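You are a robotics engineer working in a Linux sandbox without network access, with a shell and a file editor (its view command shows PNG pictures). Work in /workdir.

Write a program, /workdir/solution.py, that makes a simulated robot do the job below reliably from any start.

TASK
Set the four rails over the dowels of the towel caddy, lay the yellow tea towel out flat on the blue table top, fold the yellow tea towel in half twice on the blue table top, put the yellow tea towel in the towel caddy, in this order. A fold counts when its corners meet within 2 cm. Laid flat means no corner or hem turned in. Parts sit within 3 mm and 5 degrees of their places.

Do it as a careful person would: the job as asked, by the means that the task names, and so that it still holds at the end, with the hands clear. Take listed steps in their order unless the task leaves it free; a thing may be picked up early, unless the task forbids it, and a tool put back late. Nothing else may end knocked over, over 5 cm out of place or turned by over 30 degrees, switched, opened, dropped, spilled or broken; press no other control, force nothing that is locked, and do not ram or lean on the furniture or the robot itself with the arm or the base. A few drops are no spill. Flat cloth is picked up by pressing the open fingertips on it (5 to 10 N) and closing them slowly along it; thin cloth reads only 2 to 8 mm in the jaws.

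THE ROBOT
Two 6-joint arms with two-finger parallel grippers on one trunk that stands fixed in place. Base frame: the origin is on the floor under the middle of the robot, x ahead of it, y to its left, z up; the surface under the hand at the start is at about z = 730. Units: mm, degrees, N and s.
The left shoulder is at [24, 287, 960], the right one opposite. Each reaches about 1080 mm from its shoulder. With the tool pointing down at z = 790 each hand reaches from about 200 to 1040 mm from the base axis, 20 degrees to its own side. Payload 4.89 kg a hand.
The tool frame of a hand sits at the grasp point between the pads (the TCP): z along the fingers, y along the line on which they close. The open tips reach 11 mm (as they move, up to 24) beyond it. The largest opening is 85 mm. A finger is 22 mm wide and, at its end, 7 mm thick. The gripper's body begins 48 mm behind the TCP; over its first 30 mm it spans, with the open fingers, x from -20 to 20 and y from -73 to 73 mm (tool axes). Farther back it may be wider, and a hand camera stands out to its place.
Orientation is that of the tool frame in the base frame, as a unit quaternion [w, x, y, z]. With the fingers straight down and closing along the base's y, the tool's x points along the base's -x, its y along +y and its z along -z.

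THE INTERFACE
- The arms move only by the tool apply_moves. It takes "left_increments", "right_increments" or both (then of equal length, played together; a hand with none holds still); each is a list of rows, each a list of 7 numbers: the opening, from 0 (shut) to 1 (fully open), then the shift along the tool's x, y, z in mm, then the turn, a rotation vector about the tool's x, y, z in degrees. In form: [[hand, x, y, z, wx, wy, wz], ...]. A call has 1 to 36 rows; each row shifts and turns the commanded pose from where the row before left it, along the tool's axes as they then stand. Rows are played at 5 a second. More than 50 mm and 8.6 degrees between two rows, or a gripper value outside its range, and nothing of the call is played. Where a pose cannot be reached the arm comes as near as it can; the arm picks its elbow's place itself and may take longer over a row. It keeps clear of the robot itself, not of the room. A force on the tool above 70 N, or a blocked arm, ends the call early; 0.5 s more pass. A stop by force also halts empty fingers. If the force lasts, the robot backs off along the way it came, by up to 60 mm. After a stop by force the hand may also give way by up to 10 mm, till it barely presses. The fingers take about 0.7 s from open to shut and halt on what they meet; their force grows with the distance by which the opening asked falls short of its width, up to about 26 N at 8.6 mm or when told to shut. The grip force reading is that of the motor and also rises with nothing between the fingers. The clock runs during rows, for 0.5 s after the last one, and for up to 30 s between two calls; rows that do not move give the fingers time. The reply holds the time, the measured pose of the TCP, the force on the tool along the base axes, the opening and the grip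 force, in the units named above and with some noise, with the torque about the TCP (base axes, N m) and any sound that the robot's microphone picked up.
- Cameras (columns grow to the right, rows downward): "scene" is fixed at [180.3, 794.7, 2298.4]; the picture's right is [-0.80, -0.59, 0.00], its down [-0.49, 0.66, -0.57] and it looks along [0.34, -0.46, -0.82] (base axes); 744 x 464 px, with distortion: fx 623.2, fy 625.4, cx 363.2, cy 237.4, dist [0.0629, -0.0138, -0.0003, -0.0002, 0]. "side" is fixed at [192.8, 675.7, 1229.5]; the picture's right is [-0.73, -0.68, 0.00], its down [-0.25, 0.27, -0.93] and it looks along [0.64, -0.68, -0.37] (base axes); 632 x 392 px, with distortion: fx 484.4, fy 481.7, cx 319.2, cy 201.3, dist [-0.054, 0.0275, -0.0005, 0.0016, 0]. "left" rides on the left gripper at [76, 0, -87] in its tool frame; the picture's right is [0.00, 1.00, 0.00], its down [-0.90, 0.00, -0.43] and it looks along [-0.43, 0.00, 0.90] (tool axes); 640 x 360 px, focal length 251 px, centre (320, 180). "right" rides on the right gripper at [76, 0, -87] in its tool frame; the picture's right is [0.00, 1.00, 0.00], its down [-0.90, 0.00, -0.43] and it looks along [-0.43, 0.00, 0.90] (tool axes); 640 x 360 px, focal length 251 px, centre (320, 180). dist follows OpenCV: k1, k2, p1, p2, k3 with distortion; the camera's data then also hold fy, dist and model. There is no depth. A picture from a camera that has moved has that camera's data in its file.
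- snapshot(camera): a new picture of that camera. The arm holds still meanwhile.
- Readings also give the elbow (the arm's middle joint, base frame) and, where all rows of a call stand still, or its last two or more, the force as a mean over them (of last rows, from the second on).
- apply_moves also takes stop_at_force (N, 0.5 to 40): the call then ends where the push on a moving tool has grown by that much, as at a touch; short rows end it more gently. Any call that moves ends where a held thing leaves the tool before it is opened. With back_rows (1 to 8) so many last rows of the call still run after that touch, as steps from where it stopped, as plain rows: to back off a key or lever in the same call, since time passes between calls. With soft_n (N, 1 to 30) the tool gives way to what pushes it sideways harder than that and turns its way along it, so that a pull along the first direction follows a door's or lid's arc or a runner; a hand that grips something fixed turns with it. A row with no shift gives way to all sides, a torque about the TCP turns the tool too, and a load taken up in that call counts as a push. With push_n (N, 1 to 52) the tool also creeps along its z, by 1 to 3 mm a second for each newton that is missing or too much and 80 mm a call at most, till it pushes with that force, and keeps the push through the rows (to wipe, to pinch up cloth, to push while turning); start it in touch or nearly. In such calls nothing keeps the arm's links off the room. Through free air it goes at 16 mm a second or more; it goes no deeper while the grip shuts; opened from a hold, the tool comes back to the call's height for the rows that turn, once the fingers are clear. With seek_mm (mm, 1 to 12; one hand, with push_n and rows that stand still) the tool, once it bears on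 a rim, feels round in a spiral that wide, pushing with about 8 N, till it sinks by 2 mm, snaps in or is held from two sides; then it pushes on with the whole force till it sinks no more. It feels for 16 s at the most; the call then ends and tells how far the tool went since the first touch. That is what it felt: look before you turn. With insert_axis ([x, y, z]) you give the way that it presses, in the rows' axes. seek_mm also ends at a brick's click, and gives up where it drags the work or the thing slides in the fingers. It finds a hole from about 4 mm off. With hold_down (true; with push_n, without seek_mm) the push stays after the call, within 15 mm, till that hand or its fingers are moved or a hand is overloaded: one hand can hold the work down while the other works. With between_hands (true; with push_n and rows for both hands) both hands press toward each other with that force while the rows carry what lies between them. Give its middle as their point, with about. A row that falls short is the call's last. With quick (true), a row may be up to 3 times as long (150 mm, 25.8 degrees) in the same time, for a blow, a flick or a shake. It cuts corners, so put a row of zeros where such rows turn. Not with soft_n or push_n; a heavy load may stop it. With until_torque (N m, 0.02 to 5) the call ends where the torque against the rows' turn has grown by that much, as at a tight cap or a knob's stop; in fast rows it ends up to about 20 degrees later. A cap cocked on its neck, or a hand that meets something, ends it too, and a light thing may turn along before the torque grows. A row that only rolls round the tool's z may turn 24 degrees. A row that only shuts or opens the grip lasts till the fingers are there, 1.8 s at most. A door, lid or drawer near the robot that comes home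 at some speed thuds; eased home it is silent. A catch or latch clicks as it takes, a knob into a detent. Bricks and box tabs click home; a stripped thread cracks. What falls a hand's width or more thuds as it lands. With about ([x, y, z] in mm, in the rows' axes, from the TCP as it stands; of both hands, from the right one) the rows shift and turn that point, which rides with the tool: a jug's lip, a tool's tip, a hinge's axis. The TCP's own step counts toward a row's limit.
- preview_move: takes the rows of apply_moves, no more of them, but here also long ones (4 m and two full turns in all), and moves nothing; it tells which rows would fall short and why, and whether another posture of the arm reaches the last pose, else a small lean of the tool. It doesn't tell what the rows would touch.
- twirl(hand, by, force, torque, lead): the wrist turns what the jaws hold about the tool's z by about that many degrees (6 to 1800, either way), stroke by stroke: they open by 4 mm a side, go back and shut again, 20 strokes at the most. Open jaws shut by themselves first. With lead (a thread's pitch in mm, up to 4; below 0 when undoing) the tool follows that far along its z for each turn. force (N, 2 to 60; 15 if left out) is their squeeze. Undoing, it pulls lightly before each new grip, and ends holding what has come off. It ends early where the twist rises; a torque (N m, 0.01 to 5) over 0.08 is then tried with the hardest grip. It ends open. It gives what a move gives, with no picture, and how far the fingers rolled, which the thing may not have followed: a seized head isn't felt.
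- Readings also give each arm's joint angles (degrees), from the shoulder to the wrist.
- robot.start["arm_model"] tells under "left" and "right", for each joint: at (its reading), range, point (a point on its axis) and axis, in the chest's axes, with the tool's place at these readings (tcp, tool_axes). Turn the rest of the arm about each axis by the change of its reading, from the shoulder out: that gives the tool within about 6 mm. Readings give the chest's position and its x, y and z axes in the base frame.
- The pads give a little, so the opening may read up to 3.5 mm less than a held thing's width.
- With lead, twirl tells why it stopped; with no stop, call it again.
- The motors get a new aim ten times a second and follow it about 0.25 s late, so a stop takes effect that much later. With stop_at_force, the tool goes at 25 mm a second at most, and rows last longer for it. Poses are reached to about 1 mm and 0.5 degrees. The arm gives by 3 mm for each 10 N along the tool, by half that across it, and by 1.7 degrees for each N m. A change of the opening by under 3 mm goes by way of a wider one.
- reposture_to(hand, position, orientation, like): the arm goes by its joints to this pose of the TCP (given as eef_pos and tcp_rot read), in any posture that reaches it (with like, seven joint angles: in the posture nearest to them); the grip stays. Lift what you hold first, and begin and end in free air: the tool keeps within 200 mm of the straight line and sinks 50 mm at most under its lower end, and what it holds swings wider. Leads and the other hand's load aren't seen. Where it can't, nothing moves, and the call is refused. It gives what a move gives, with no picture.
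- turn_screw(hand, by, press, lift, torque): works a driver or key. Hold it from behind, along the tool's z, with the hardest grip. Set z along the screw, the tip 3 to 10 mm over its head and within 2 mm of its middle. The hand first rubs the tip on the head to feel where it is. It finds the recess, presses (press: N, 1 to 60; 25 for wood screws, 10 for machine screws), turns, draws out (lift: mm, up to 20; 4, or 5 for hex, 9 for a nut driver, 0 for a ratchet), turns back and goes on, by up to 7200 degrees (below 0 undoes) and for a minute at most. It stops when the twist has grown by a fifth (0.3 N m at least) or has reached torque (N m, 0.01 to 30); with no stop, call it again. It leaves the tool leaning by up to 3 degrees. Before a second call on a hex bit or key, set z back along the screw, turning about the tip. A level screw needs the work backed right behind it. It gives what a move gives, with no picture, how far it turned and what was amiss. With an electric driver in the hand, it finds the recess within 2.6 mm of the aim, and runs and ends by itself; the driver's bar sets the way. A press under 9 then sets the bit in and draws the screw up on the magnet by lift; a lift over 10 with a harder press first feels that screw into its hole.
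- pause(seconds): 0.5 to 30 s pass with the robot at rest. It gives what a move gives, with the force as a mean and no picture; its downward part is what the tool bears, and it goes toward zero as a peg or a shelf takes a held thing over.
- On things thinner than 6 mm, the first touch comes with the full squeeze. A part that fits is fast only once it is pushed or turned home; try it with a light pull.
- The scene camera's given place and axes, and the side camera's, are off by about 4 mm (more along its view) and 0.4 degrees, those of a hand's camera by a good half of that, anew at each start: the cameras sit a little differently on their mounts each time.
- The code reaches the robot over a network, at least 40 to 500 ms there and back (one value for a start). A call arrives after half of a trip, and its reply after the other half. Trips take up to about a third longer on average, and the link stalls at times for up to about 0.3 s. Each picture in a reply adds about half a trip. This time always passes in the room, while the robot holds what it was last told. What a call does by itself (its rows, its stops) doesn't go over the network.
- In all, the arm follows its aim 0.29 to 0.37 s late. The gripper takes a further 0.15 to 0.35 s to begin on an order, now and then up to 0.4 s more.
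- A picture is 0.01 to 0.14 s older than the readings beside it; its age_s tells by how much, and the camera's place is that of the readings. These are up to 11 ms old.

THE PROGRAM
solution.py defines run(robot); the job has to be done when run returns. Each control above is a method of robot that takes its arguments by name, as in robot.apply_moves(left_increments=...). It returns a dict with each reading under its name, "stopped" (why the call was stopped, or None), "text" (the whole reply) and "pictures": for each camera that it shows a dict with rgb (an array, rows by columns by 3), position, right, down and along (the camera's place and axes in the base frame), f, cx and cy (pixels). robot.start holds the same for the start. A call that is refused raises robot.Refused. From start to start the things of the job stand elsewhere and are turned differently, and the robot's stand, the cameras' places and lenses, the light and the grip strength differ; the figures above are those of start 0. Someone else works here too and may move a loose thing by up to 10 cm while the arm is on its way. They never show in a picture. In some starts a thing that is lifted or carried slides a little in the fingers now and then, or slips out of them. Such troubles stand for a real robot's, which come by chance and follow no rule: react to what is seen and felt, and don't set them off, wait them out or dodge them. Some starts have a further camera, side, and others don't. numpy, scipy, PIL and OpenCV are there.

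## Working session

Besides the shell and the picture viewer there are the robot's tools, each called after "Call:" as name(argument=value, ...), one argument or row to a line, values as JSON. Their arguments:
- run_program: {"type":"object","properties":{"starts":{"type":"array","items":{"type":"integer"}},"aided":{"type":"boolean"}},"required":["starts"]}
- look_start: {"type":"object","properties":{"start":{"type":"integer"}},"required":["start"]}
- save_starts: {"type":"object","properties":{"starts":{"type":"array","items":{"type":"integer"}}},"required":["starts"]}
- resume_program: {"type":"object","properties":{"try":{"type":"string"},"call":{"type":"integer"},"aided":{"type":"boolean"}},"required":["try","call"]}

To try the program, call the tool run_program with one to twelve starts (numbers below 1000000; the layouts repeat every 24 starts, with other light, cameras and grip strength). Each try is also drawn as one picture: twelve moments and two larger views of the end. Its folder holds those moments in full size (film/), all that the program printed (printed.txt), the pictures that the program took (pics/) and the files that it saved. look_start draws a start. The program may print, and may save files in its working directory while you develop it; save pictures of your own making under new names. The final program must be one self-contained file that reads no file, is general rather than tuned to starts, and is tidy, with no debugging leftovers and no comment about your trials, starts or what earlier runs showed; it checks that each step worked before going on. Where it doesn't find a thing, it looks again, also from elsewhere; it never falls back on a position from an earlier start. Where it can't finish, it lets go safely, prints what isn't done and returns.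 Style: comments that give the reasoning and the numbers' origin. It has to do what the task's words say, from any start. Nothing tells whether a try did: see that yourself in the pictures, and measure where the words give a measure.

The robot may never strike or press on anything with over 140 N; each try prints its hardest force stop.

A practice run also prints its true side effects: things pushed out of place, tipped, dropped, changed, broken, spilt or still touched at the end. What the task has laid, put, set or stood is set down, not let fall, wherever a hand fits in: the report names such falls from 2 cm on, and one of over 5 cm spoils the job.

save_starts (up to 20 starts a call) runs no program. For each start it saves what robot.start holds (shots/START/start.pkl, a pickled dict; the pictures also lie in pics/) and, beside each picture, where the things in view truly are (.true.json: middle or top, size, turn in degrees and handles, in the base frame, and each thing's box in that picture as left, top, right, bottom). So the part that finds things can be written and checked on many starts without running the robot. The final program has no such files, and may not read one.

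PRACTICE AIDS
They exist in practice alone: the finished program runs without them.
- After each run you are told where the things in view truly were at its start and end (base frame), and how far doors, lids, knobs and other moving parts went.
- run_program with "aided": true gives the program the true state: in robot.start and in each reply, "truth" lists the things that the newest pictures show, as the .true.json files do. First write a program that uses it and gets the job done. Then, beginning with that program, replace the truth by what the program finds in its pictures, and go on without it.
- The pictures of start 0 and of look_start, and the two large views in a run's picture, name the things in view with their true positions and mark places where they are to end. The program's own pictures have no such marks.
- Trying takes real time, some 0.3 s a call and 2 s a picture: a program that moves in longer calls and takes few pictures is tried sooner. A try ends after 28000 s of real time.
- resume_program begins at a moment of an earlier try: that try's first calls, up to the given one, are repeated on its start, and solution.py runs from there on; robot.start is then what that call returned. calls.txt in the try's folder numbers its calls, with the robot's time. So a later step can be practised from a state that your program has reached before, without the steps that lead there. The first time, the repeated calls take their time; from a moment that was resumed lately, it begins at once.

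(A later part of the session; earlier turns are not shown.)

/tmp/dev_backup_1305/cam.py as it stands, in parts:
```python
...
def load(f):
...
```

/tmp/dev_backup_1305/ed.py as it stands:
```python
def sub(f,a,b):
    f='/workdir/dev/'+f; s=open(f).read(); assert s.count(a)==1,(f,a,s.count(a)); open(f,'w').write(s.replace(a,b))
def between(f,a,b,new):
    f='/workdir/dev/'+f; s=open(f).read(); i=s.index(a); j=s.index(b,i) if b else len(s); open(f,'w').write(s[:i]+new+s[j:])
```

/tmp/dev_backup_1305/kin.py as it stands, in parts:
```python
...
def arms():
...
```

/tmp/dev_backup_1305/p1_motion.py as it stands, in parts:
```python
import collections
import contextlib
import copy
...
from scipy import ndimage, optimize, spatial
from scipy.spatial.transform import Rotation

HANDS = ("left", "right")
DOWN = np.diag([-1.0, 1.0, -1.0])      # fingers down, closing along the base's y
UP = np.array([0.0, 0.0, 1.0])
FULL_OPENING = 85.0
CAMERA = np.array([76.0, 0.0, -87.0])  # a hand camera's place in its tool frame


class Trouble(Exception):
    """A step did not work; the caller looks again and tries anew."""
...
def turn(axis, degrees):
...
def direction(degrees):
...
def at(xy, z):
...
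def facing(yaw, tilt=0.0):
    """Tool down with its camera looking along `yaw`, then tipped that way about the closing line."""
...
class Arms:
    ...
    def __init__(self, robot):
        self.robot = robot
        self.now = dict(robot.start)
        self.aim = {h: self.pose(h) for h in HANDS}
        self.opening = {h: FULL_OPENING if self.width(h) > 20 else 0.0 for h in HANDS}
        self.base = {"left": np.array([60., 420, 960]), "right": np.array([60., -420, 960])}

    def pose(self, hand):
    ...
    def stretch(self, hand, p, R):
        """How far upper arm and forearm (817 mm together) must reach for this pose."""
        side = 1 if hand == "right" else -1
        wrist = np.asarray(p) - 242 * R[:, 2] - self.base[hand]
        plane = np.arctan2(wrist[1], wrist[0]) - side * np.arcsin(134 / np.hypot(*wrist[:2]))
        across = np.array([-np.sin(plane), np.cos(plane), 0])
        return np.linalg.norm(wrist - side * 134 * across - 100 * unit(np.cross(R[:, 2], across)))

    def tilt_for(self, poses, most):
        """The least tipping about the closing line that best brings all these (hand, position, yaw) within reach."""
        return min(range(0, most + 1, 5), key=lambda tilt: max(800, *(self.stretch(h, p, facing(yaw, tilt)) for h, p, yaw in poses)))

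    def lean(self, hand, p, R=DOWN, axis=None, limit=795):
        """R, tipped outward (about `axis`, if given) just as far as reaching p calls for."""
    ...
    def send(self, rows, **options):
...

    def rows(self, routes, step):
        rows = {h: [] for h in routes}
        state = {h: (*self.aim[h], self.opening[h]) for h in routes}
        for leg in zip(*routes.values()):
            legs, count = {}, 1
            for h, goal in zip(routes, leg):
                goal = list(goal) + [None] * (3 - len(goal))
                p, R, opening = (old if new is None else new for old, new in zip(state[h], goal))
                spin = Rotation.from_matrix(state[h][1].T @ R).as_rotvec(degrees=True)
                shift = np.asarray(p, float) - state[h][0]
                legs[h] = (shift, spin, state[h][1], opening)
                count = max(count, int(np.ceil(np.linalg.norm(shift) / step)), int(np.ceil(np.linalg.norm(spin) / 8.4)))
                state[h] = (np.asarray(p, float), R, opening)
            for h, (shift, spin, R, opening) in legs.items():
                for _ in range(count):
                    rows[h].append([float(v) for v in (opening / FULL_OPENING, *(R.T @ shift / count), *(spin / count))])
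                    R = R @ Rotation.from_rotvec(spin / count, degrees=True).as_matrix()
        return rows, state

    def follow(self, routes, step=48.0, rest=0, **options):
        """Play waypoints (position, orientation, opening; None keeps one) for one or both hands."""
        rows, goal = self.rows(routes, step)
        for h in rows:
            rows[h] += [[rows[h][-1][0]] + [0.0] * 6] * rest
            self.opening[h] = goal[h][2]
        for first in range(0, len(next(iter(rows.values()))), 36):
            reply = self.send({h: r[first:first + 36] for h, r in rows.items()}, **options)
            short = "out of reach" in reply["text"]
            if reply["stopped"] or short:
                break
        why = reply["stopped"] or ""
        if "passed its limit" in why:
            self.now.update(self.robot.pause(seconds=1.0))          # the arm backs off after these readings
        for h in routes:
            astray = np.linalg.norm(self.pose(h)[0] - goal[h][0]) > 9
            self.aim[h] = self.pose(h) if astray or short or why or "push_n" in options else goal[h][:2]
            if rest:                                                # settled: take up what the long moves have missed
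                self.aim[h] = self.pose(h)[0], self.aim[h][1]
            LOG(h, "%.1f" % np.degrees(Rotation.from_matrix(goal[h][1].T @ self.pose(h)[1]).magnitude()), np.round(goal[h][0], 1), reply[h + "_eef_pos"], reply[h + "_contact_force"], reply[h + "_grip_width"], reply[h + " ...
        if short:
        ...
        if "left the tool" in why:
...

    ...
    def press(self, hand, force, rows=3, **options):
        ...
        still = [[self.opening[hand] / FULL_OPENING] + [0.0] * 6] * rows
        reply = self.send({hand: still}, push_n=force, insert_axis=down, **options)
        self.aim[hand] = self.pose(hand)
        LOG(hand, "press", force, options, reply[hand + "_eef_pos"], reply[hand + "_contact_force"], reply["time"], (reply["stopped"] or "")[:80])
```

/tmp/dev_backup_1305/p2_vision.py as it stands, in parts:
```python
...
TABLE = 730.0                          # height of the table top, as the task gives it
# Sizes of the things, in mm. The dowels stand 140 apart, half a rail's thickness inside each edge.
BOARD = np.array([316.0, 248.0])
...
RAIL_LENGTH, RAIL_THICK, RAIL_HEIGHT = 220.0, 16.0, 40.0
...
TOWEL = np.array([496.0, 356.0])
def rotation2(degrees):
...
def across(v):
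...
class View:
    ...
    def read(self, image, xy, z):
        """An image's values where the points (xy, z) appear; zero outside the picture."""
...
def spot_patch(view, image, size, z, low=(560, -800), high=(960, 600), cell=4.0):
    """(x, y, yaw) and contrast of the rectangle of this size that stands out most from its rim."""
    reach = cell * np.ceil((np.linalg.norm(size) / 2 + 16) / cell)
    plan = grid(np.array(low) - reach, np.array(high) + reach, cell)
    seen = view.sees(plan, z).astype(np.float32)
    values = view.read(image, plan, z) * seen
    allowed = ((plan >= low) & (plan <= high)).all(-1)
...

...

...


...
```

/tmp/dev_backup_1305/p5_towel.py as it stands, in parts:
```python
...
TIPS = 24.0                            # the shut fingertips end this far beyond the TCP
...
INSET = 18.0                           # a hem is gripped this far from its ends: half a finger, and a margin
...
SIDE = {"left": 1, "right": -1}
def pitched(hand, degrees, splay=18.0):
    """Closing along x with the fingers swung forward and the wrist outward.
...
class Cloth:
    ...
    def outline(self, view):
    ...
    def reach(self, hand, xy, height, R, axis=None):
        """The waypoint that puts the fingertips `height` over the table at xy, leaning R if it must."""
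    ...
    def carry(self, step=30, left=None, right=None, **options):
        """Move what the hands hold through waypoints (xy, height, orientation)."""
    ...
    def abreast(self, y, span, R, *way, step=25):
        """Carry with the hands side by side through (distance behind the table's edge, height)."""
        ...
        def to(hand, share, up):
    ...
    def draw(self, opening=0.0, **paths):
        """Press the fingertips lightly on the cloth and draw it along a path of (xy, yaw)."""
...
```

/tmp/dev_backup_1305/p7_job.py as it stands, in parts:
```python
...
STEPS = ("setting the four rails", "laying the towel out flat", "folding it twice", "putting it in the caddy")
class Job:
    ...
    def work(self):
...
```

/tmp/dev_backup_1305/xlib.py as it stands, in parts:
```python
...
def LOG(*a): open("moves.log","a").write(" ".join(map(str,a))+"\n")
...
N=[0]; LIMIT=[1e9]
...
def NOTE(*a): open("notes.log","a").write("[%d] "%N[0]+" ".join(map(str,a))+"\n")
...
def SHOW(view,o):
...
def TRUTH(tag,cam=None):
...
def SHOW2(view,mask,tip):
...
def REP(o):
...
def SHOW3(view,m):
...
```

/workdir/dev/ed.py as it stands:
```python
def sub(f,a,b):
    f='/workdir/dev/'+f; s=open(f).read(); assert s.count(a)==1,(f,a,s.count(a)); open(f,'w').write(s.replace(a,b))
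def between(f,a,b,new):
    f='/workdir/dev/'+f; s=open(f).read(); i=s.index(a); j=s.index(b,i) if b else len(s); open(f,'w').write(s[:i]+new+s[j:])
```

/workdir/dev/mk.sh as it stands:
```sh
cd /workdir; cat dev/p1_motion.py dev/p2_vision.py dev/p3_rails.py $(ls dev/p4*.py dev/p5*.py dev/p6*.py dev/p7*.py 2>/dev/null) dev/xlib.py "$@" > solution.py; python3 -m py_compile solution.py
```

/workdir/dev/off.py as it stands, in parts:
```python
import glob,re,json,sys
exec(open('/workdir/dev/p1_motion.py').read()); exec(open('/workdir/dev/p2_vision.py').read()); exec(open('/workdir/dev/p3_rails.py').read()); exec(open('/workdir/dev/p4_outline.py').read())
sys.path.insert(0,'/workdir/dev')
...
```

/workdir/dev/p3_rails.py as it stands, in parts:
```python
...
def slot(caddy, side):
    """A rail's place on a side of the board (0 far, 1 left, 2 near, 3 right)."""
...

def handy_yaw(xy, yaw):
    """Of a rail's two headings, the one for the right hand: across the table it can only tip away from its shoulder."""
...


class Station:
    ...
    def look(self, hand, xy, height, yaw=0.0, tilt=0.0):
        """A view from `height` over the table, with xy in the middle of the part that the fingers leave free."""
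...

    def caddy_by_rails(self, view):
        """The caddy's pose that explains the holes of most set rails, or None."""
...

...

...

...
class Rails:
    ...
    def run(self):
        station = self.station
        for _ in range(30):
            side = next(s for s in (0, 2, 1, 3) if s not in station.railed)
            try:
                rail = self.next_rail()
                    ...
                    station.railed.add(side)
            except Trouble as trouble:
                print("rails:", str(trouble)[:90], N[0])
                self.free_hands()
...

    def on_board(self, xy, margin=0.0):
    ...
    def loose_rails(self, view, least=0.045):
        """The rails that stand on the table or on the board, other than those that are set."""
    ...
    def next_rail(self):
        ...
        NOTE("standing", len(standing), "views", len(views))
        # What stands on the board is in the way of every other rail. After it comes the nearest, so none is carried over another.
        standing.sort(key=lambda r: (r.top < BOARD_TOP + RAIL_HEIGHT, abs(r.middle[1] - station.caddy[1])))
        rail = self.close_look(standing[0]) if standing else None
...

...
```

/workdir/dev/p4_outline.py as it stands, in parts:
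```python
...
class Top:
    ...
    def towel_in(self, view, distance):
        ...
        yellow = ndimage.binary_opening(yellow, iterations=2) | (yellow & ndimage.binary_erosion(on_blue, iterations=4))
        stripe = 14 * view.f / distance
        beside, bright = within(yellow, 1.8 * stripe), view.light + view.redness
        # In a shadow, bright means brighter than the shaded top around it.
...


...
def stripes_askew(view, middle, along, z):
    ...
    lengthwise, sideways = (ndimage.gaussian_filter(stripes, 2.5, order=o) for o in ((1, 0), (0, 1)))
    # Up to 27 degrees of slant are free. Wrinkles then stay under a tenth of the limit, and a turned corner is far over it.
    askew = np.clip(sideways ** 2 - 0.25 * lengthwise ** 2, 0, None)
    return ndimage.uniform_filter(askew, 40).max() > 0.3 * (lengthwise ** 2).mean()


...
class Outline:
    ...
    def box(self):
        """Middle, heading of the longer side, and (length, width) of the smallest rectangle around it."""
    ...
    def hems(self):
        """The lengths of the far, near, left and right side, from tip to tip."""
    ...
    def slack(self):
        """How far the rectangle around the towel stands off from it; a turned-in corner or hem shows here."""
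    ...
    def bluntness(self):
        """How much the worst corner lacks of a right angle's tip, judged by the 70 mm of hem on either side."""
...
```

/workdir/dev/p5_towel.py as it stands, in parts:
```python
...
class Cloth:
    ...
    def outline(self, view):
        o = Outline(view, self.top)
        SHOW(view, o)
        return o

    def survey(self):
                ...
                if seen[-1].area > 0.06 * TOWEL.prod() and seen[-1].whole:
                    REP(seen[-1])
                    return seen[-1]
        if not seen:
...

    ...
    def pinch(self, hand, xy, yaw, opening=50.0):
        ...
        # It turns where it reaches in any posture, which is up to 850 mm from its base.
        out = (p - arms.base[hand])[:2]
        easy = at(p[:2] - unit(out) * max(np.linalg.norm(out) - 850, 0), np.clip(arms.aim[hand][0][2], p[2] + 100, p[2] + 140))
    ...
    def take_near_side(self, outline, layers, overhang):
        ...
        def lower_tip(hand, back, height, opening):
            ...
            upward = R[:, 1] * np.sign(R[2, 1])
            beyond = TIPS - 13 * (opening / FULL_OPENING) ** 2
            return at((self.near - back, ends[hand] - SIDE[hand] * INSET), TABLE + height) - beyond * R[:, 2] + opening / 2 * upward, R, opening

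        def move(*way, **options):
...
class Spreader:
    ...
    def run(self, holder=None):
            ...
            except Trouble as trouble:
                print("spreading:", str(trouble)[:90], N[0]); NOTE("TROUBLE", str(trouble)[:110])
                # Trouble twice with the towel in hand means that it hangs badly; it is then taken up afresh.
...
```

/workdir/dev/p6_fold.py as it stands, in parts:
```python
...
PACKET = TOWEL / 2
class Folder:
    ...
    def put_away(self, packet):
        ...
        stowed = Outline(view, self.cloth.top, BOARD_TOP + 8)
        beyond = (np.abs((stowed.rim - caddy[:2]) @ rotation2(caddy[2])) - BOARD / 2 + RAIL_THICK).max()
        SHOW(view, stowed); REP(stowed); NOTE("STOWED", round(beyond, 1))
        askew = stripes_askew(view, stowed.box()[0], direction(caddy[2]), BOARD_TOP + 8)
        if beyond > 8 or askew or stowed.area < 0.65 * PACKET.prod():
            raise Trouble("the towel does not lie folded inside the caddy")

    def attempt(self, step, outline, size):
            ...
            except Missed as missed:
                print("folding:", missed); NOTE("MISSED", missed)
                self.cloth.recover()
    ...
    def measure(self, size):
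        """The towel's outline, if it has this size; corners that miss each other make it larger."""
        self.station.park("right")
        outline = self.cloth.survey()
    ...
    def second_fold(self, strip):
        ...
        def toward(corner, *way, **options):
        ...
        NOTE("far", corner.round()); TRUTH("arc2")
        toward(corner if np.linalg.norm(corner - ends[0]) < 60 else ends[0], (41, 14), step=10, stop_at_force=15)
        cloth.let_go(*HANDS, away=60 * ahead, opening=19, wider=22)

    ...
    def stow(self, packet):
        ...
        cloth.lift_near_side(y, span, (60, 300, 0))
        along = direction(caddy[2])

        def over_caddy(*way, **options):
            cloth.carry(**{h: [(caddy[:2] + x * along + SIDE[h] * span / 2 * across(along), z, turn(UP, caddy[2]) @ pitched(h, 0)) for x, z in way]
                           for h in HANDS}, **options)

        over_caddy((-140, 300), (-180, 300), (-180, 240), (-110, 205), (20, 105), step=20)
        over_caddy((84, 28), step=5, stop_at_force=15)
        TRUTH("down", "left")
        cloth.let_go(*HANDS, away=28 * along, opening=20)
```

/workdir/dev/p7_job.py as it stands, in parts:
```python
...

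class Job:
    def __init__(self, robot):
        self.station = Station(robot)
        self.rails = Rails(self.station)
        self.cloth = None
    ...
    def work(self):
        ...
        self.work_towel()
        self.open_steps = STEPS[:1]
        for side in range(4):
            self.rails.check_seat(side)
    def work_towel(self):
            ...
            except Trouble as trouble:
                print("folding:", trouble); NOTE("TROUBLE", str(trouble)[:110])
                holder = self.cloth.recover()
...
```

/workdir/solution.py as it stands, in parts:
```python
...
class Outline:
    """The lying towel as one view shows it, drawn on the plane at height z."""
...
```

View /workdir/runs/065_start119/film.png

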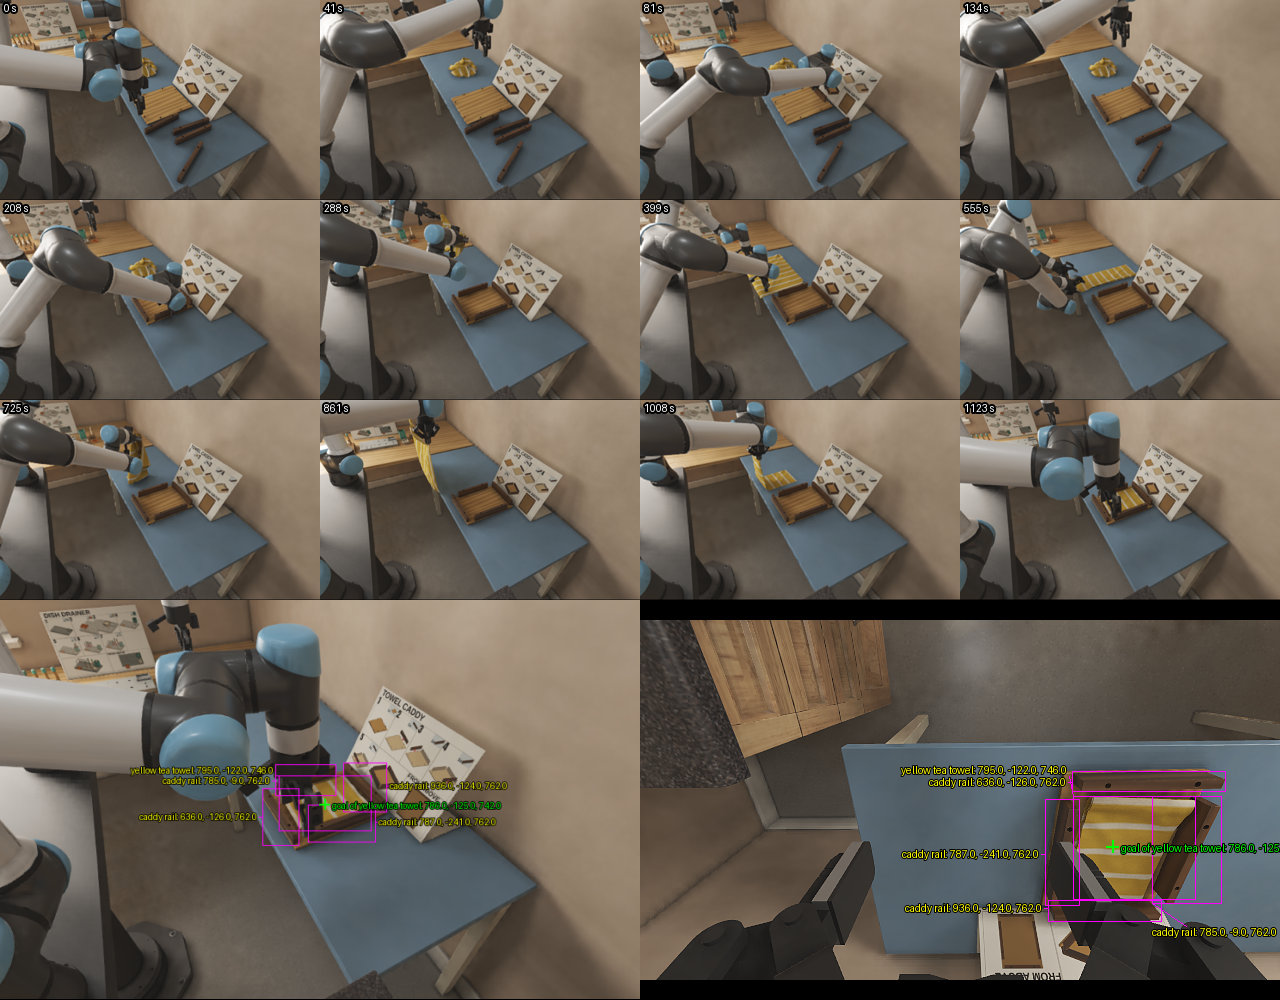

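```bash
cd /workdir; python3 - <<'EOF'
exec(open('dev/ed.py').read())
sub('p1_motion.py','''import collections
''','''"""Sets the four rails on the towel caddy, spreads the tea towel, folds it twice and lays it in the caddy.

Everything is found with the two hand cameras, after their mounts have been calibrated on the caddy's
bare board. Each step is checked by a picture or by what the jaws read, and done again if it did not work.
Lengths are in mm, angles in degrees and forces in N; places are in the robot's base frame.
"""
import collections
''')
sub('p1_motion.py','''from scipy.spatial.transform import Rotation

HANDS''','''from scipy.spatial.transform import Rotation


# ---------------------------------------------------------------- moving

HANDS''')
sub('p1_motion.py','''CAMERA = np.array([76.0, 0.0, -87.0])  # a hand camera's place in its tool frame
''','''CAMERA = np.array([76.0, 0.0, -87.0])  # a hand camera's place in its tool frame
''')
EOF
python3 - <<'EOF'
import pickle,glob,numpy as np
np.set_printoptions(suppress=True,precision=1)
fs=sorted(glob.glob('/workdir/shots/*/start.pkl'))
print(len(fs))
s=pickle.load(open(fs[0],'rb'))
print([k for k in s]); 
m=s['arm_model']['left']; print(m if isinstance(m,dict) else m)
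for f in fs[:30:4]:
    s=pickle.load(open(f,'rb')); print(f[-14:],{k:s[k] for k in s if 'chest' in k and 'pos' in k})
EOF
```

```text
24
['stopped', 'text', 'time', 'left_eef_pos', 'left_tcp_rot', 'left_contact_force', 'left_torque', 'left_grip_width', 'left_grip_force', 'left_joint angles', 'left_elbow', 'right_eef_pos', 'right_tcp_rot', 'right_contact_force', 'right_torque', 'right_grip_width', 'right_grip_force', 'right_joint angles', 'right_elbow', 'chest position', 'chest axes', 'pictures', 'arm_model']
{'at': [15.17, 7.3, 0.0, 97.23, 104.55, 89.98, 15.19], 'range': [[-170.0, 170.0], [-95.0, 112.0], [0.0, 0.0], [2.0, 164.0], [-66.0, 273.0], [-170.0, 170.0], [-175.0, 175.0]], 'point': [[60.0, 420.0, 0.0], [23.9, 286.8, 0.0], [23.9, 286.8, 0.0], [110.3, 399.1, 421.6], [476.5, 299.8, 323.2], [443.3, 177.2, 323.2], [539.8, 151.0, 223.2]], 'axis': [[0.0, 0.0, -1.0], [0.2617, 0.9651, 0.0], [0.0, 0.0, 0.0], [0.2617, 0.9651, 0.0], [-0.2617, -0.9651, 0.0], [0.9651, -0.2617, 0.0003], [-0.0002, 0.0003, 1.0]], 'slides': [False, False, False, False, False, False, False], 'tcp': [539.8, 151.0, 81.2], 'tool_axes': [[-1.0, -0.0002, -0.0002], [-0.0002, 1.0, -0.0003], [0.0002, -0.0003, -1.0]]}
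ts/0/start.pkl {'chest position': [-0.0, -0.1, 960.1]}
s/12/start.pkl {'chest position': [-0.0, -0.2, 959.9]}
s/16/start.pkl {'chest position': [-0.0, 0.1, 959.9]}
ts/2/start.pkl {'chest position': [0.2, 0.1, 959.9]}
s/23/start.pkl {'chest position': [-0.0, -0.0, 960.0]}
ts/6/start.pkl {'chest position': [0.0, -0.2, 960.0]}
```

```bash
cd /workdir; python3 - <<'EOF'
exec(open('dev/ed.py').read())
sub('p1_motion.py','''CAMERA = np.array([76.0, 0.0, -87.0])  # a hand camera's place in its tool frame
''','''CAMERA = np.array([76.0, 0.0, -87.0])  # a hand camera's place in its tool frame
# From the robot's arm model: where each arm's first axis stands, at the shoulder's height.
BASE = {"left": np.array([60.0, 420.0, 960.0]), "right": np.array([60.0, -420.0, 960.0])}
''')
sub('p1_motion.py','''        self.base = {"left": np.array([60., 420, 960]), "right": np.array([60., -420, 960])}
''','')
sub('p1_motion.py','''        """How far upper arm and forearm (817 mm together) must reach for this pose."""
''','''        """How far upper arm and forearm (817 mm together) must reach for this pose.

        By the arm model, the wrist is 242 mm behind the TCP and 134 mm beside the plane of these two links,
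        and a last link of 100 mm joins it to the forearm.
        """
''')
sub('p1_motion.py','''        """The least tipping about the closing line that best brings all these (hand, position, yaw) within reach."""
        return min(range(0, most + 1, 5), key=lambda tilt: max(800, *(self.stretch(h, p, facing(yaw, tilt)) for h, p, yaw in poses)))
''','''        """The least tipping about the closing line that best brings all these (hand, position, yaw) within reach."""
        return min(range(0, most + 1, 5),
                   key=lambda tilt: max(800, *(self.stretch(h, p, facing(yaw, tilt)) for h, p, yaw in poses)))
''')
sub('p1_motion.py','''    def rows(self, routes, step):
''','''    def rows(self, routes, step):
        """Cut the routes into rows within the robot's limits (50 mm, 8.6 degrees); also returns where they end."""
''')
sub('p1_motion.py','''        """Play waypoints (position, orientation, opening; None keeps one) for one or both hands."""
''','''        """Play waypoints (position, orientation, opening; None keeps one) for one or both hands.

        `rest` still rows follow. Tells whether a touch that was asked for ended the move; other stops are Trouble.
        """
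''')
import re
for f in ('p1_motion.py','p5_towel.py'):
    s=open('dev/'+f).read(); s=s.replace('self.base[hand]','BASE[hand]').replace('arms.base[hand]','BASE[hand]'); open('dev/'+f,'w').write(s)
sub('p5_towel.py','''        o = Outline(view, self.top)
        SHOW(view, o)
        return o
''','''        return SHOWN(view, Outline(view, self.top))
''')
sub('p5_towel.py','''                    REP(seen[-1])
''','''                    REP(seen[-1])
''')
sub('p5_towel.py','print("spreading:", str(trouble)[:90], N[0])','print("Spreading anew:", trouble)')
sub('p3_rails.py','print("rails:", str(trouble)[:90], N[0])','print("Looking at the rails anew:", trouble); NOTE("TROUBLE", str(trouble)[:110])')
sub('p6_fold.py','print("folding:", missed)','print("Gripping anew:", missed)')
sub('p7_job.py','print("folding:", trouble)','print("Folding anew:", trouble)')
open('dev/xlib.py','a').write('''def SHOWN(view,o):
    SHOW(view,o); return o
''')
EOF
grep -n "\.base" dev/p*.py dev/xlib.py
cat > dev/final.py <<'EOF'
import re,glob,ast
src=''.join(open(f).read() for f in sorted(glob.glob('/workdir/dev/p[1-7]_*.py')))
src=src.replace('SHOWN(view, Outline(view, self.top))','Outline(view, self.top)')
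D=r'(?:LOG|NOTE|SHOW|SHOW2|SHOW3|TRUTH|REP)\('
out=[]
for l in src.split('\n'):
    if re.match(r'\s*'+D,l): continue
    out.append(re.sub(r'; '+D+'.*$','',l))
src='\n'.join(out)
assert not re.search(r'\b'+D+r'|N\[0\]',src)
ast.parse(src)
open('/workdir/solution.py','w').write(src)
# unused names
t=ast.parse(src)
names=[n.id for n in ast.walk(t) if isinstance(n,ast.Name) and isinstance(n.ctx,ast.Load)]+[n.attr for n in ast.walk(t) if isinstance(n,ast.Attribute) and isinstance(n.ctx,ast.Load)]
for n in ast.walk(t):
    if isinstance(n,(ast.FunctionDef,ast.ClassDef)) and n.name not in names and not n.name.startswith('__'): print('unused',n.name)
    if isinstance(n,ast.Attribute) and isinstance(n.ctx,ast.Store) and n.attr not in names: print('unused attr',n.attr)
    if isinstance(n,ast.FunctionDef):
        loads={m.id for m in ast.walk(n) if isinstance(m,ast.Name) and isinstance(m.ctx,ast.Load)}
        st={m.id for m in ast.walk(n) if isinstance(m,ast.Name) and isinstance(m.ctx,ast.Store)}|{a.arg for a in n.args.args}
        for u in st-loads-{'_','self'}: print('unused local',n.name,u)
for n in t.body:
    if isinstance(n,ast.Assign):
        for m in ast.walk(n):
            if isinstance(m,ast.Name) and isinstance(m.ctx,ast.Store) and m.id not in names: print('unused const',m.id)
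    if isinstance(n,(ast.Import,ast.ImportFrom)):
        for a in n.names:
            if (a.asname or a.name) not in names: print('unused import',a.name)
import builtins
defined={m.id for m in ast.walk(t) if isinstance(m,ast.Name) and isinstance(m.ctx,ast.Store)}|{m.name for m in ast.walk(t) if isinstance(m,(ast.FunctionDef,ast.ClassDef,ast.ExceptHandler))}|{m.arg for m in ast.walk(t) if isinstance(m,ast.arg)}|{(a.asname or a.name) for n in t.body if isinstance(n,(ast.Import,ast.ImportFrom)) for a in n.names}|set(dir(builtins))
print('undefined',{n.id for n in ast.walk(t) if isinstance(n,ast.Name)}-defined)
L=src.split('\n'); print(len(L),'lines; over 130:',[i+1 for i,l in enumerate(L) if len(l)>130])
EOF
python3 dev/final.py; awk 'length>130{print NR": "$0}' solution.py
```

```text
unused local press reply
undefined set()
1675 lines; over 130: [626, 637, 894, 1060, 1107, 1151, 1177, 1206, 1221, 1255, 1319, 1341, 1343, 1585, 1609]
626:             if self.on_board(r.middle) and all(np.linalg.norm(r.middle - slot(caddy, s).middle) > 15 for s in self.station.railed):
637:             standing += [r for r in self.loose_rails(views[-1]) if all(np.linalg.norm(r.middle - s.middle) > 15 for s in standing)]
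894:         bright -= np.minimum(cv2.GaussianBlur(bright * bare, (0, 0), 2 * stripe) / (cv2.GaussianBlur(bare, (0, 0), 2 * stripe) + 0.02), 0)
1060:         for offset, height, yaw in (((0, 0), 600, 0), ((-60, 0), 600, 0), ((70, 0), 600, 0), ((0, -280), 600, 0), ((0, 120), 600, -90)):
1107:         self.abreast(y, span, R, (-28, hang + 15), (-28, rest - 85), (0.37 * rest, 0.5 * rest), (end - pull, height), (end, height), step=20)
1151:         self.arms.follow({h: [(None, None, opening), (*to(h, 0.22, rise), opening + wider)] for h in hands}, step=24, rest=int(wider > 0))
1177:             self.draw(**{h: [(start + SIDE[h] * (half - 50) * direction(yaw + 90), 0), ((x + inset, self.lane + SIDE[h] * (half - 50)), 0)]
1206:             return at((self.near - back, ends[hand] - SIDE[hand] * INSET), TABLE + height) - beyond * R[:, 2] + opening / 2 * upward, R, opening
1221:             arms.follow({h: [(None, None, max(arms.opening[h], 30))] + [(arms.aim[h][0] + [-30, 0, up], pitched(h, 28)) for up in (0, 130)]
1255:                 self.carry(**{holder: [((self.near + 130, self.lane - 20), 330, DOWN), ((self.near + 190, self.lane - 60), 35, DOWN)]})
1319:         sized = (np.abs(outline.box()[2] - TOWEL - 5) < 13).all() and (outline.hems() > (0.96 - 0.02 * ease) * TOWEL.repeat(2)).all()
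1341:         cost += 10 * np.linalg.norm(points - np.clip(points, (cloth.near + 40, cloth.right + 50), (cloth.near + 330, cloth.left - 40)), axis=1)
1343:         cost += 1e4 * (np.abs((np.abs((points - caddy[:2]) @ rotation2(caddy[2])) - BOARD / 2 + RAIL_THICK / 2).max(1)) < 60)      # keep off the rails
1585:             cloth.carry(**{h: [(goal[h] - short * ahead, z + more[h], R[h]) for short, z in way] for h in HANDS}, rest=1, **options)
1609:             cloth.carry(**{h: [(caddy[:2] + x * along + SIDE[h] * span / 2 * across(along), z, turn(UP, caddy[2]) @ pitched(h, 0)) for x, z in way]
```

```bash
cd /workdir; python3 - <<'EOF'
exec(open('dev/ed.py').read())
sub('p1_motion.py','''        reply = self.send({hand: still}, push_n=force, insert_axis=down, **options)
''','''        self.send({hand: still}, push_n=force, insert_axis=down, **options)
''')
sub('p1_motion.py','''LOG(hand, "press", force, options, reply[hand + "_eef_pos"], reply[hand + "_contact_force"], reply["time"], (reply["stopped"] or "")[:80])''','''LOG(hand, "press", force, options, self.now[hand + "_eef_pos"], self.now[hand + "_contact_force"])''')
sub('p2_vision.py','''# Sizes of the things, in mm. The dowels stand 140 apart, half a rail's thickness inside each edge.''',
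 '''# The measured sizes of the kit and the towel. The dowels stand 140 apart, half a rail's thickness inside each edge.''')
sub('p2_vision.py','''    """(x, y, yaw) and contrast of the rectangle of this size that stands out most from its rim."""
''','''    """(x, y, yaw) and contrast of the rectangle of this size that stands out most from its rim.

    Its middle is sought between `low` and `high`; by default that is all of the table within the hands' reach.
    """
''')
sub('p3_rails.py','''            if self.on_board(r.middle) and all(np.linalg.norm(r.middle - slot(caddy, s).middle) > 15 for s in self.station.railed):
''','''            if self.on_board(r.middle) and none_of(r, [slot(caddy, s) for s in self.station.railed]):
''')
sub('p3_rails.py','''            standing += [r for r in self.loose_rails(views[-1]) if all(np.linalg.norm(r.middle - s.middle) > 15 for s in standing)]
''','''            standing += [r for r in self.loose_rails(views[-1]) if none_of(r, standing)]
''')
sub('p3_rails.py','''def handy_yaw(xy, yaw):''','''def none_of(rail, others):
    """The middles of two rails are at least their thickness apart."""
    return all(np.linalg.norm(rail.middle - other.middle) > RAIL_THICK - 1 for other in others)


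def handy_yaw(xy, yaw):''')
sub('p3_rails.py','''        station = self.station
        for _ in range(30):
''','''        station = self.station
        # A rail that has slipped out takes up to three more rounds to stand again.
        for _ in range(30):
''')
sub('p3_rails.py','''        # What stands on the board is in the way of every other rail. After it comes the nearest, so none is carried over another.
''','''        # What stands on the board is in the way of the others. After it comes the nearest, so none is carried over another.
''')
sub('p4_outline.py','''        bright -= np.minimum(cv2.GaussianBlur(bright * bare, (0, 0), 2 * stripe) / (cv2.GaussianBlur(bare, (0, 0), 2 * stripe) + 0.02), 0)
''','''        total, share = (cv2.GaussianBlur(a, (0, 0), 2 * stripe) for a in (bright * bare, bare))
        bright -= np.minimum(total / (share + 0.02), 0)
''')
sub('p4_outline.py','''        stripe = 14 * view.f / distance
''','''        stripe = 14 * view.f / distance                             # a white stripe's width and its blur, in pixels
''')
sub('p4_outline.py','''    # Up to 27 degrees of slant are free. Wrinkles then stay under a tenth of the limit, and a turned corner is far over it.
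''','''    # Up to 27 degrees of slant are free, so wrinkles add next to nothing, while a turned corner adds its full contrast.
''')
sub('p5_towel.py','''        for offset, height, yaw in (((0, 0), 600, 0), ((-60, 0), 600, 0), ((70, 0), 600, 0), ((0, -280), 600, 0), ((0, 120), 600, -90)):
            view = self.station.look("left", middle + offset, height, yaw)
''','''        for offset, yaw in (((0, 0), 0), ((-60, 0), 0), ((70, 0), 0), ((0, -280), 0), ((0, 120), -90)):
            view = self.station.look("left", middle + offset, 600, yaw)
''')
sub('p5_towel.py','''        self.abreast(y, span, R, (-28, hang + 15), (-28, rest - 85), (0.37 * rest, 0.5 * rest), (end - pull, height), (end, height), step=20)
''','''        # It sinks 28 mm before the edge until 85 mm hang below the top, and is then drawn in along a slope.
        way = (-28, hang + 15), (-28, rest - 85), (0.37 * rest, 0.5 * rest), (end - pull, height), (end, height)
        self.abreast(y, span, R, *way, step=20)
''')
sub('p5_towel.py','''        self.arms.follow({h: [(None, None, opening), (*to(h, 0.22, rise), opening + wider)] for h in hands}, step=24, rest=int(wider > 0))
''','''        self.arms.follow({h: [(None, None, opening), (*to(h, 0.22, rise), opening + wider)] for h in hands},
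                         step=24, rest=int(wider > 0))
''')
sub('p5_towel.py','''            self.draw(**{h: [(start + SIDE[h] * (half - 50) * direction(yaw + 90), 0), ((x + inset, self.lane + SIDE[h] * (half - 50)), 0)]
                         for h in HANDS})
''','''            aside = {h: SIDE[h] * (half - 50) for h in HANDS}
            self.draw(**{h: [(start + aside[h] * direction(yaw + 90), 0), ((x + inset, self.lane + aside[h]), 0)] for h in HANDS})
''')
sub('p5_towel.py','''            beyond = TIPS - 13 * (opening / FULL_OPENING) ** 2
            return at((self.near - back, ends[hand] - SIDE[hand] * INSET), TABLE + height) - beyond * R[:, 2] + opening / 2 * upward, R, opening
''','''            beyond = TIPS - 13 * (opening / FULL_OPENING) ** 2      # the tips draw back by 13 mm as they open
            tip = at((self.near - back, ends[hand] - SIDE[hand] * INSET), TABLE + height)
            return tip - beyond * R[:, 2] + opening / 2 * upward, R, opening
''')
sub('p5_towel.py','''            arms.follow({h: [(None, None, max(arms.opening[h], 30))] + [(arms.aim[h][0] + [-30, 0, up], pitched(h, 28)) for up in (0, 130)]
                         for h in HANDS})
''','''            out = {h: [(arms.aim[h][0] + [-30, 0, up], pitched(h, 28)) for up in (0, 130)] for h in HANDS}
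            arms.follow({h: [(None, None, max(arms.opening[h], 30)), *out[h]] for h in HANDS})
''')
sub('p5_towel.py','''                self.carry(**{holder: [((self.near + 130, self.lane - 20), 330, DOWN), ((self.near + 190, self.lane - 60), 35, DOWN)]})
''','''                self.carry(**{holder: [((self.near + 130, self.lane - 20), 330, DOWN),
                                       ((self.near + 190, self.lane - 60), 35, DOWN)]})
''')
sub('p5_towel.py','''        sized = (np.abs(outline.box()[2] - TOWEL - 5) < 13).all() and (outline.hems() > (0.96 - 0.02 * ease) * TOWEL.repeat(2)).all()
        return sized and outline.slack() < 22 and outline.bluntness() < 12.5 + 4 * ease
''','''        sized = (np.abs(outline.box()[2] - TOWEL - 5) < 13).all()
        full_hems = (outline.hems() > (0.96 - 0.02 * ease) * TOWEL.repeat(2)).all()
        return sized and full_hems and outline.slack() < 22 and outline.bluntness() < 12.5 + 4 * ease
''')
sub('p5_towel.py','''        cost += 10 * np.linalg.norm(points - np.clip(points, (cloth.near + 40, cloth.right + 50), (cloth.near + 330, cloth.left - 40)), axis=1)
        caddy = self.station.caddy
        cost += 1e4 * (np.abs((np.abs((points - caddy[:2]) @ rotation2(caddy[2])) - BOARD / 2 + RAIL_THICK / 2).max(1)) < 60)      # keep off the rails
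''','''        on_top = np.clip(points, (cloth.near + 40, cloth.right + 50), (cloth.near + 330, cloth.left - 40))
        cost += 10 * np.linalg.norm(points - on_top, axis=1)
        # A pinch near a rail could take the rail along.
        cost += 1e4 * (np.abs(self.station.past_rails(points) - RAIL_THICK / 2) < 60)
''')
sub('p3_rails.py','''    def caddy_by_rails(self, view):''','''    def past_rails(self, points):
        """How far these points lie outside the room between the rails; below zero within it."""
        return (np.abs((points - self.caddy[:2]) @ rotation2(self.caddy[2])) - BOARD / 2 + RAIL_THICK).max(-1)

    def caddy_by_rails(self, view):''')
sub('p6_fold.py','''        beyond = (np.abs((stowed.rim - caddy[:2]) @ rotation2(caddy[2])) - BOARD / 2 + RAIL_THICK).max()
''','''        beyond = self.station.past_rails(stowed.rim).max()
''')
sub('p6_fold.py','''        if beyond > 8 or askew or stowed.area < 0.65 * PACKET.prod():
''','''        # The near rail hides up to a third of the packet, and cloth that stands against a rail seems to pass it a little.
        if beyond > RAIL_THICK / 2 or askew or stowed.area < 0.65 * PACKET.prod():
''')
sub('p6_fold.py','''            cloth.carry(**{h: [(goal[h] - short * ahead, z + more[h], R[h]) for short, z in way] for h in HANDS}, rest=1, **options)
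''','''            routes = {h: [(goal[h] - short * ahead, z + more[h], R[h]) for short, z in way] for h in HANDS}
            cloth.carry(**routes, rest=1, **options)
''')
sub('p6_fold.py','''        along = direction(caddy[2])

        def over_caddy(*way, **options):
            cloth.carry(**{h: [(caddy[:2] + x * along + SIDE[h] * span / 2 * across(along), z, turn(UP, caddy[2]) @ pitched(h, 0)) for x, z in way]
                           for h in HANDS}, **options)

''','''        along = direction(caddy[2])
        line = {h: caddy[:2] + SIDE[h] * span / 2 * across(along) for h in HANDS}
        R = {h: turn(UP, caddy[2]) @ pitched(h, 0) for h in HANDS}

        def over_caddy(*way, **options):
            cloth.carry(**{h: [(line[h] + x * along, z, R[h]) for x, z in way] for h in HANDS}, **options)

        # It hangs 220 mm from the fingers. Its lower end sinks just outside the near rail, which strokes it out as
        # the table's edge did; the fingers stop with room to open and leave before the far rail.
''')
sub('p6_fold.py','''        toward(corner if np.linalg.norm(corner - ends[0]) < 60 else ends[0], (41, 14), step=10, stop_at_force=15)
''','''        # The held hem falls forward as it is let go, so the fingers stop short by its length and half their opening.
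        toward(corner if np.linalg.norm(corner - ends[0]) < 60 else ends[0], (41, 14), step=10, stop_at_force=15)
''')
sub('p6_fold.py','''        """The towel's outline, if it has this size; corners that miss each other make it larger."""
''','''        """The towel's outline, if it has this size to within the task's 2 cm; corners that miss each other add to it."""
''')
sub('p7_job.py','''        except Trouble as trouble:
            print("Not done''','''        except Exception as trouble:                                # whatever it was, the hands have to let go
            print("Not done''')
sub('p7_job.py','''class Job:
''','''class Job:
    """The steps in their order, and what is left open if one of them cannot be done."""

''')
sub('p7_job.py','''        self.open_steps = STEPS[:1]
''','''        # The work on the towel must have left the rails in their places.
        self.open_steps = STEPS[:1]
''')
EOF
python3 dev/final.py; awk 'length>125{print NR": "$0}' solution.py; grep -n "stowed" solution.py
```

```text
undefined set()
1705 lines; over 130: []
750:         """The rail must be where the board's edges and the other rails put its dowels, for the caddy may have been dragged."""
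909:         white = on_blue & beside & (view.yellowness + view.redness > 0.25) & (bright > np.where(view.yellowness > 0.45, 0, 0.2))
940:     cloth = ndimage.binary_erosion(view.sees(plan, TABLE + 6) & (view.read(view.redness, plan, TABLE + 6) > 0.15), iterations=4)
1141:         easy = at(p[:2] - unit(out) * max(np.linalg.norm(out) - 850, 0), np.clip(arms.aim[hand][0][2], p[2] + 100, p[2] + 140))
1195:             self.draw(**{h: [(start + aside[h] * direction(yaw + 90), 0), ((x + inset, self.lane + aside[h]), 0)] for h in HANDS})
1247:         self.carry(**{h: [((self.near + x, y + SIDE[h] * span / 2), z, pitched(h, pitch)) for x, z, pitch in ((0, 30, 50), *way)]
1261:                                   ((self.near + 180, y + SIDE[h] * 130 * (len(shut) - 1)), 330, arms.aim[h][1])] for h in shut})
1471:         if np.linalg.norm(corner.tip - mate) < 360:                 # the lower flap's tip; the upper one stands out beside it
1623:         cloth.draw(opening=FULL_OPENING, left=[(middle, -90), (turning, -80), (turning, by - 90), (turning - [15, 40], by - 90)])
1538:        stowed = Outline(view, self.cloth.top, BOARD_TOP + 8)
1539:        beyond = self.station.past_rails(stowed.rim).max()
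1540:        askew = stripes_askew(view, stowed.box()[0], direction(caddy[2]), BOARD_TOP + 8)
1542:        if beyond > RAIL_THICK / 2 or askew or stowed.area < 0.65 * PACKET.prod():
```

```bash
cd /workdir; python3 - <<'EOF'
exec(open('dev/ed.py').read())
sub('p6_fold.py','# The near rail hides up to a third of the packet, and cloth that stands against a rail seems to pass it a little.','# The rails hide some of the packet, and cloth that stands against one seems to pass it a little.')
sub('p3_rails.py','''"""The rail must be where the board's edges and the other rails put its dowels, for the caddy may have been dragged."""''','''"""The rail must be where the board's edges and the other rails put its dowels; the caddy may have been dragged."""''')
EOF
python3 dev/final.py; python3 -c "import solution"; cp solution.py dev/final_v1.py
```

```text
undefined set()
1705 lines; over 130: []
```

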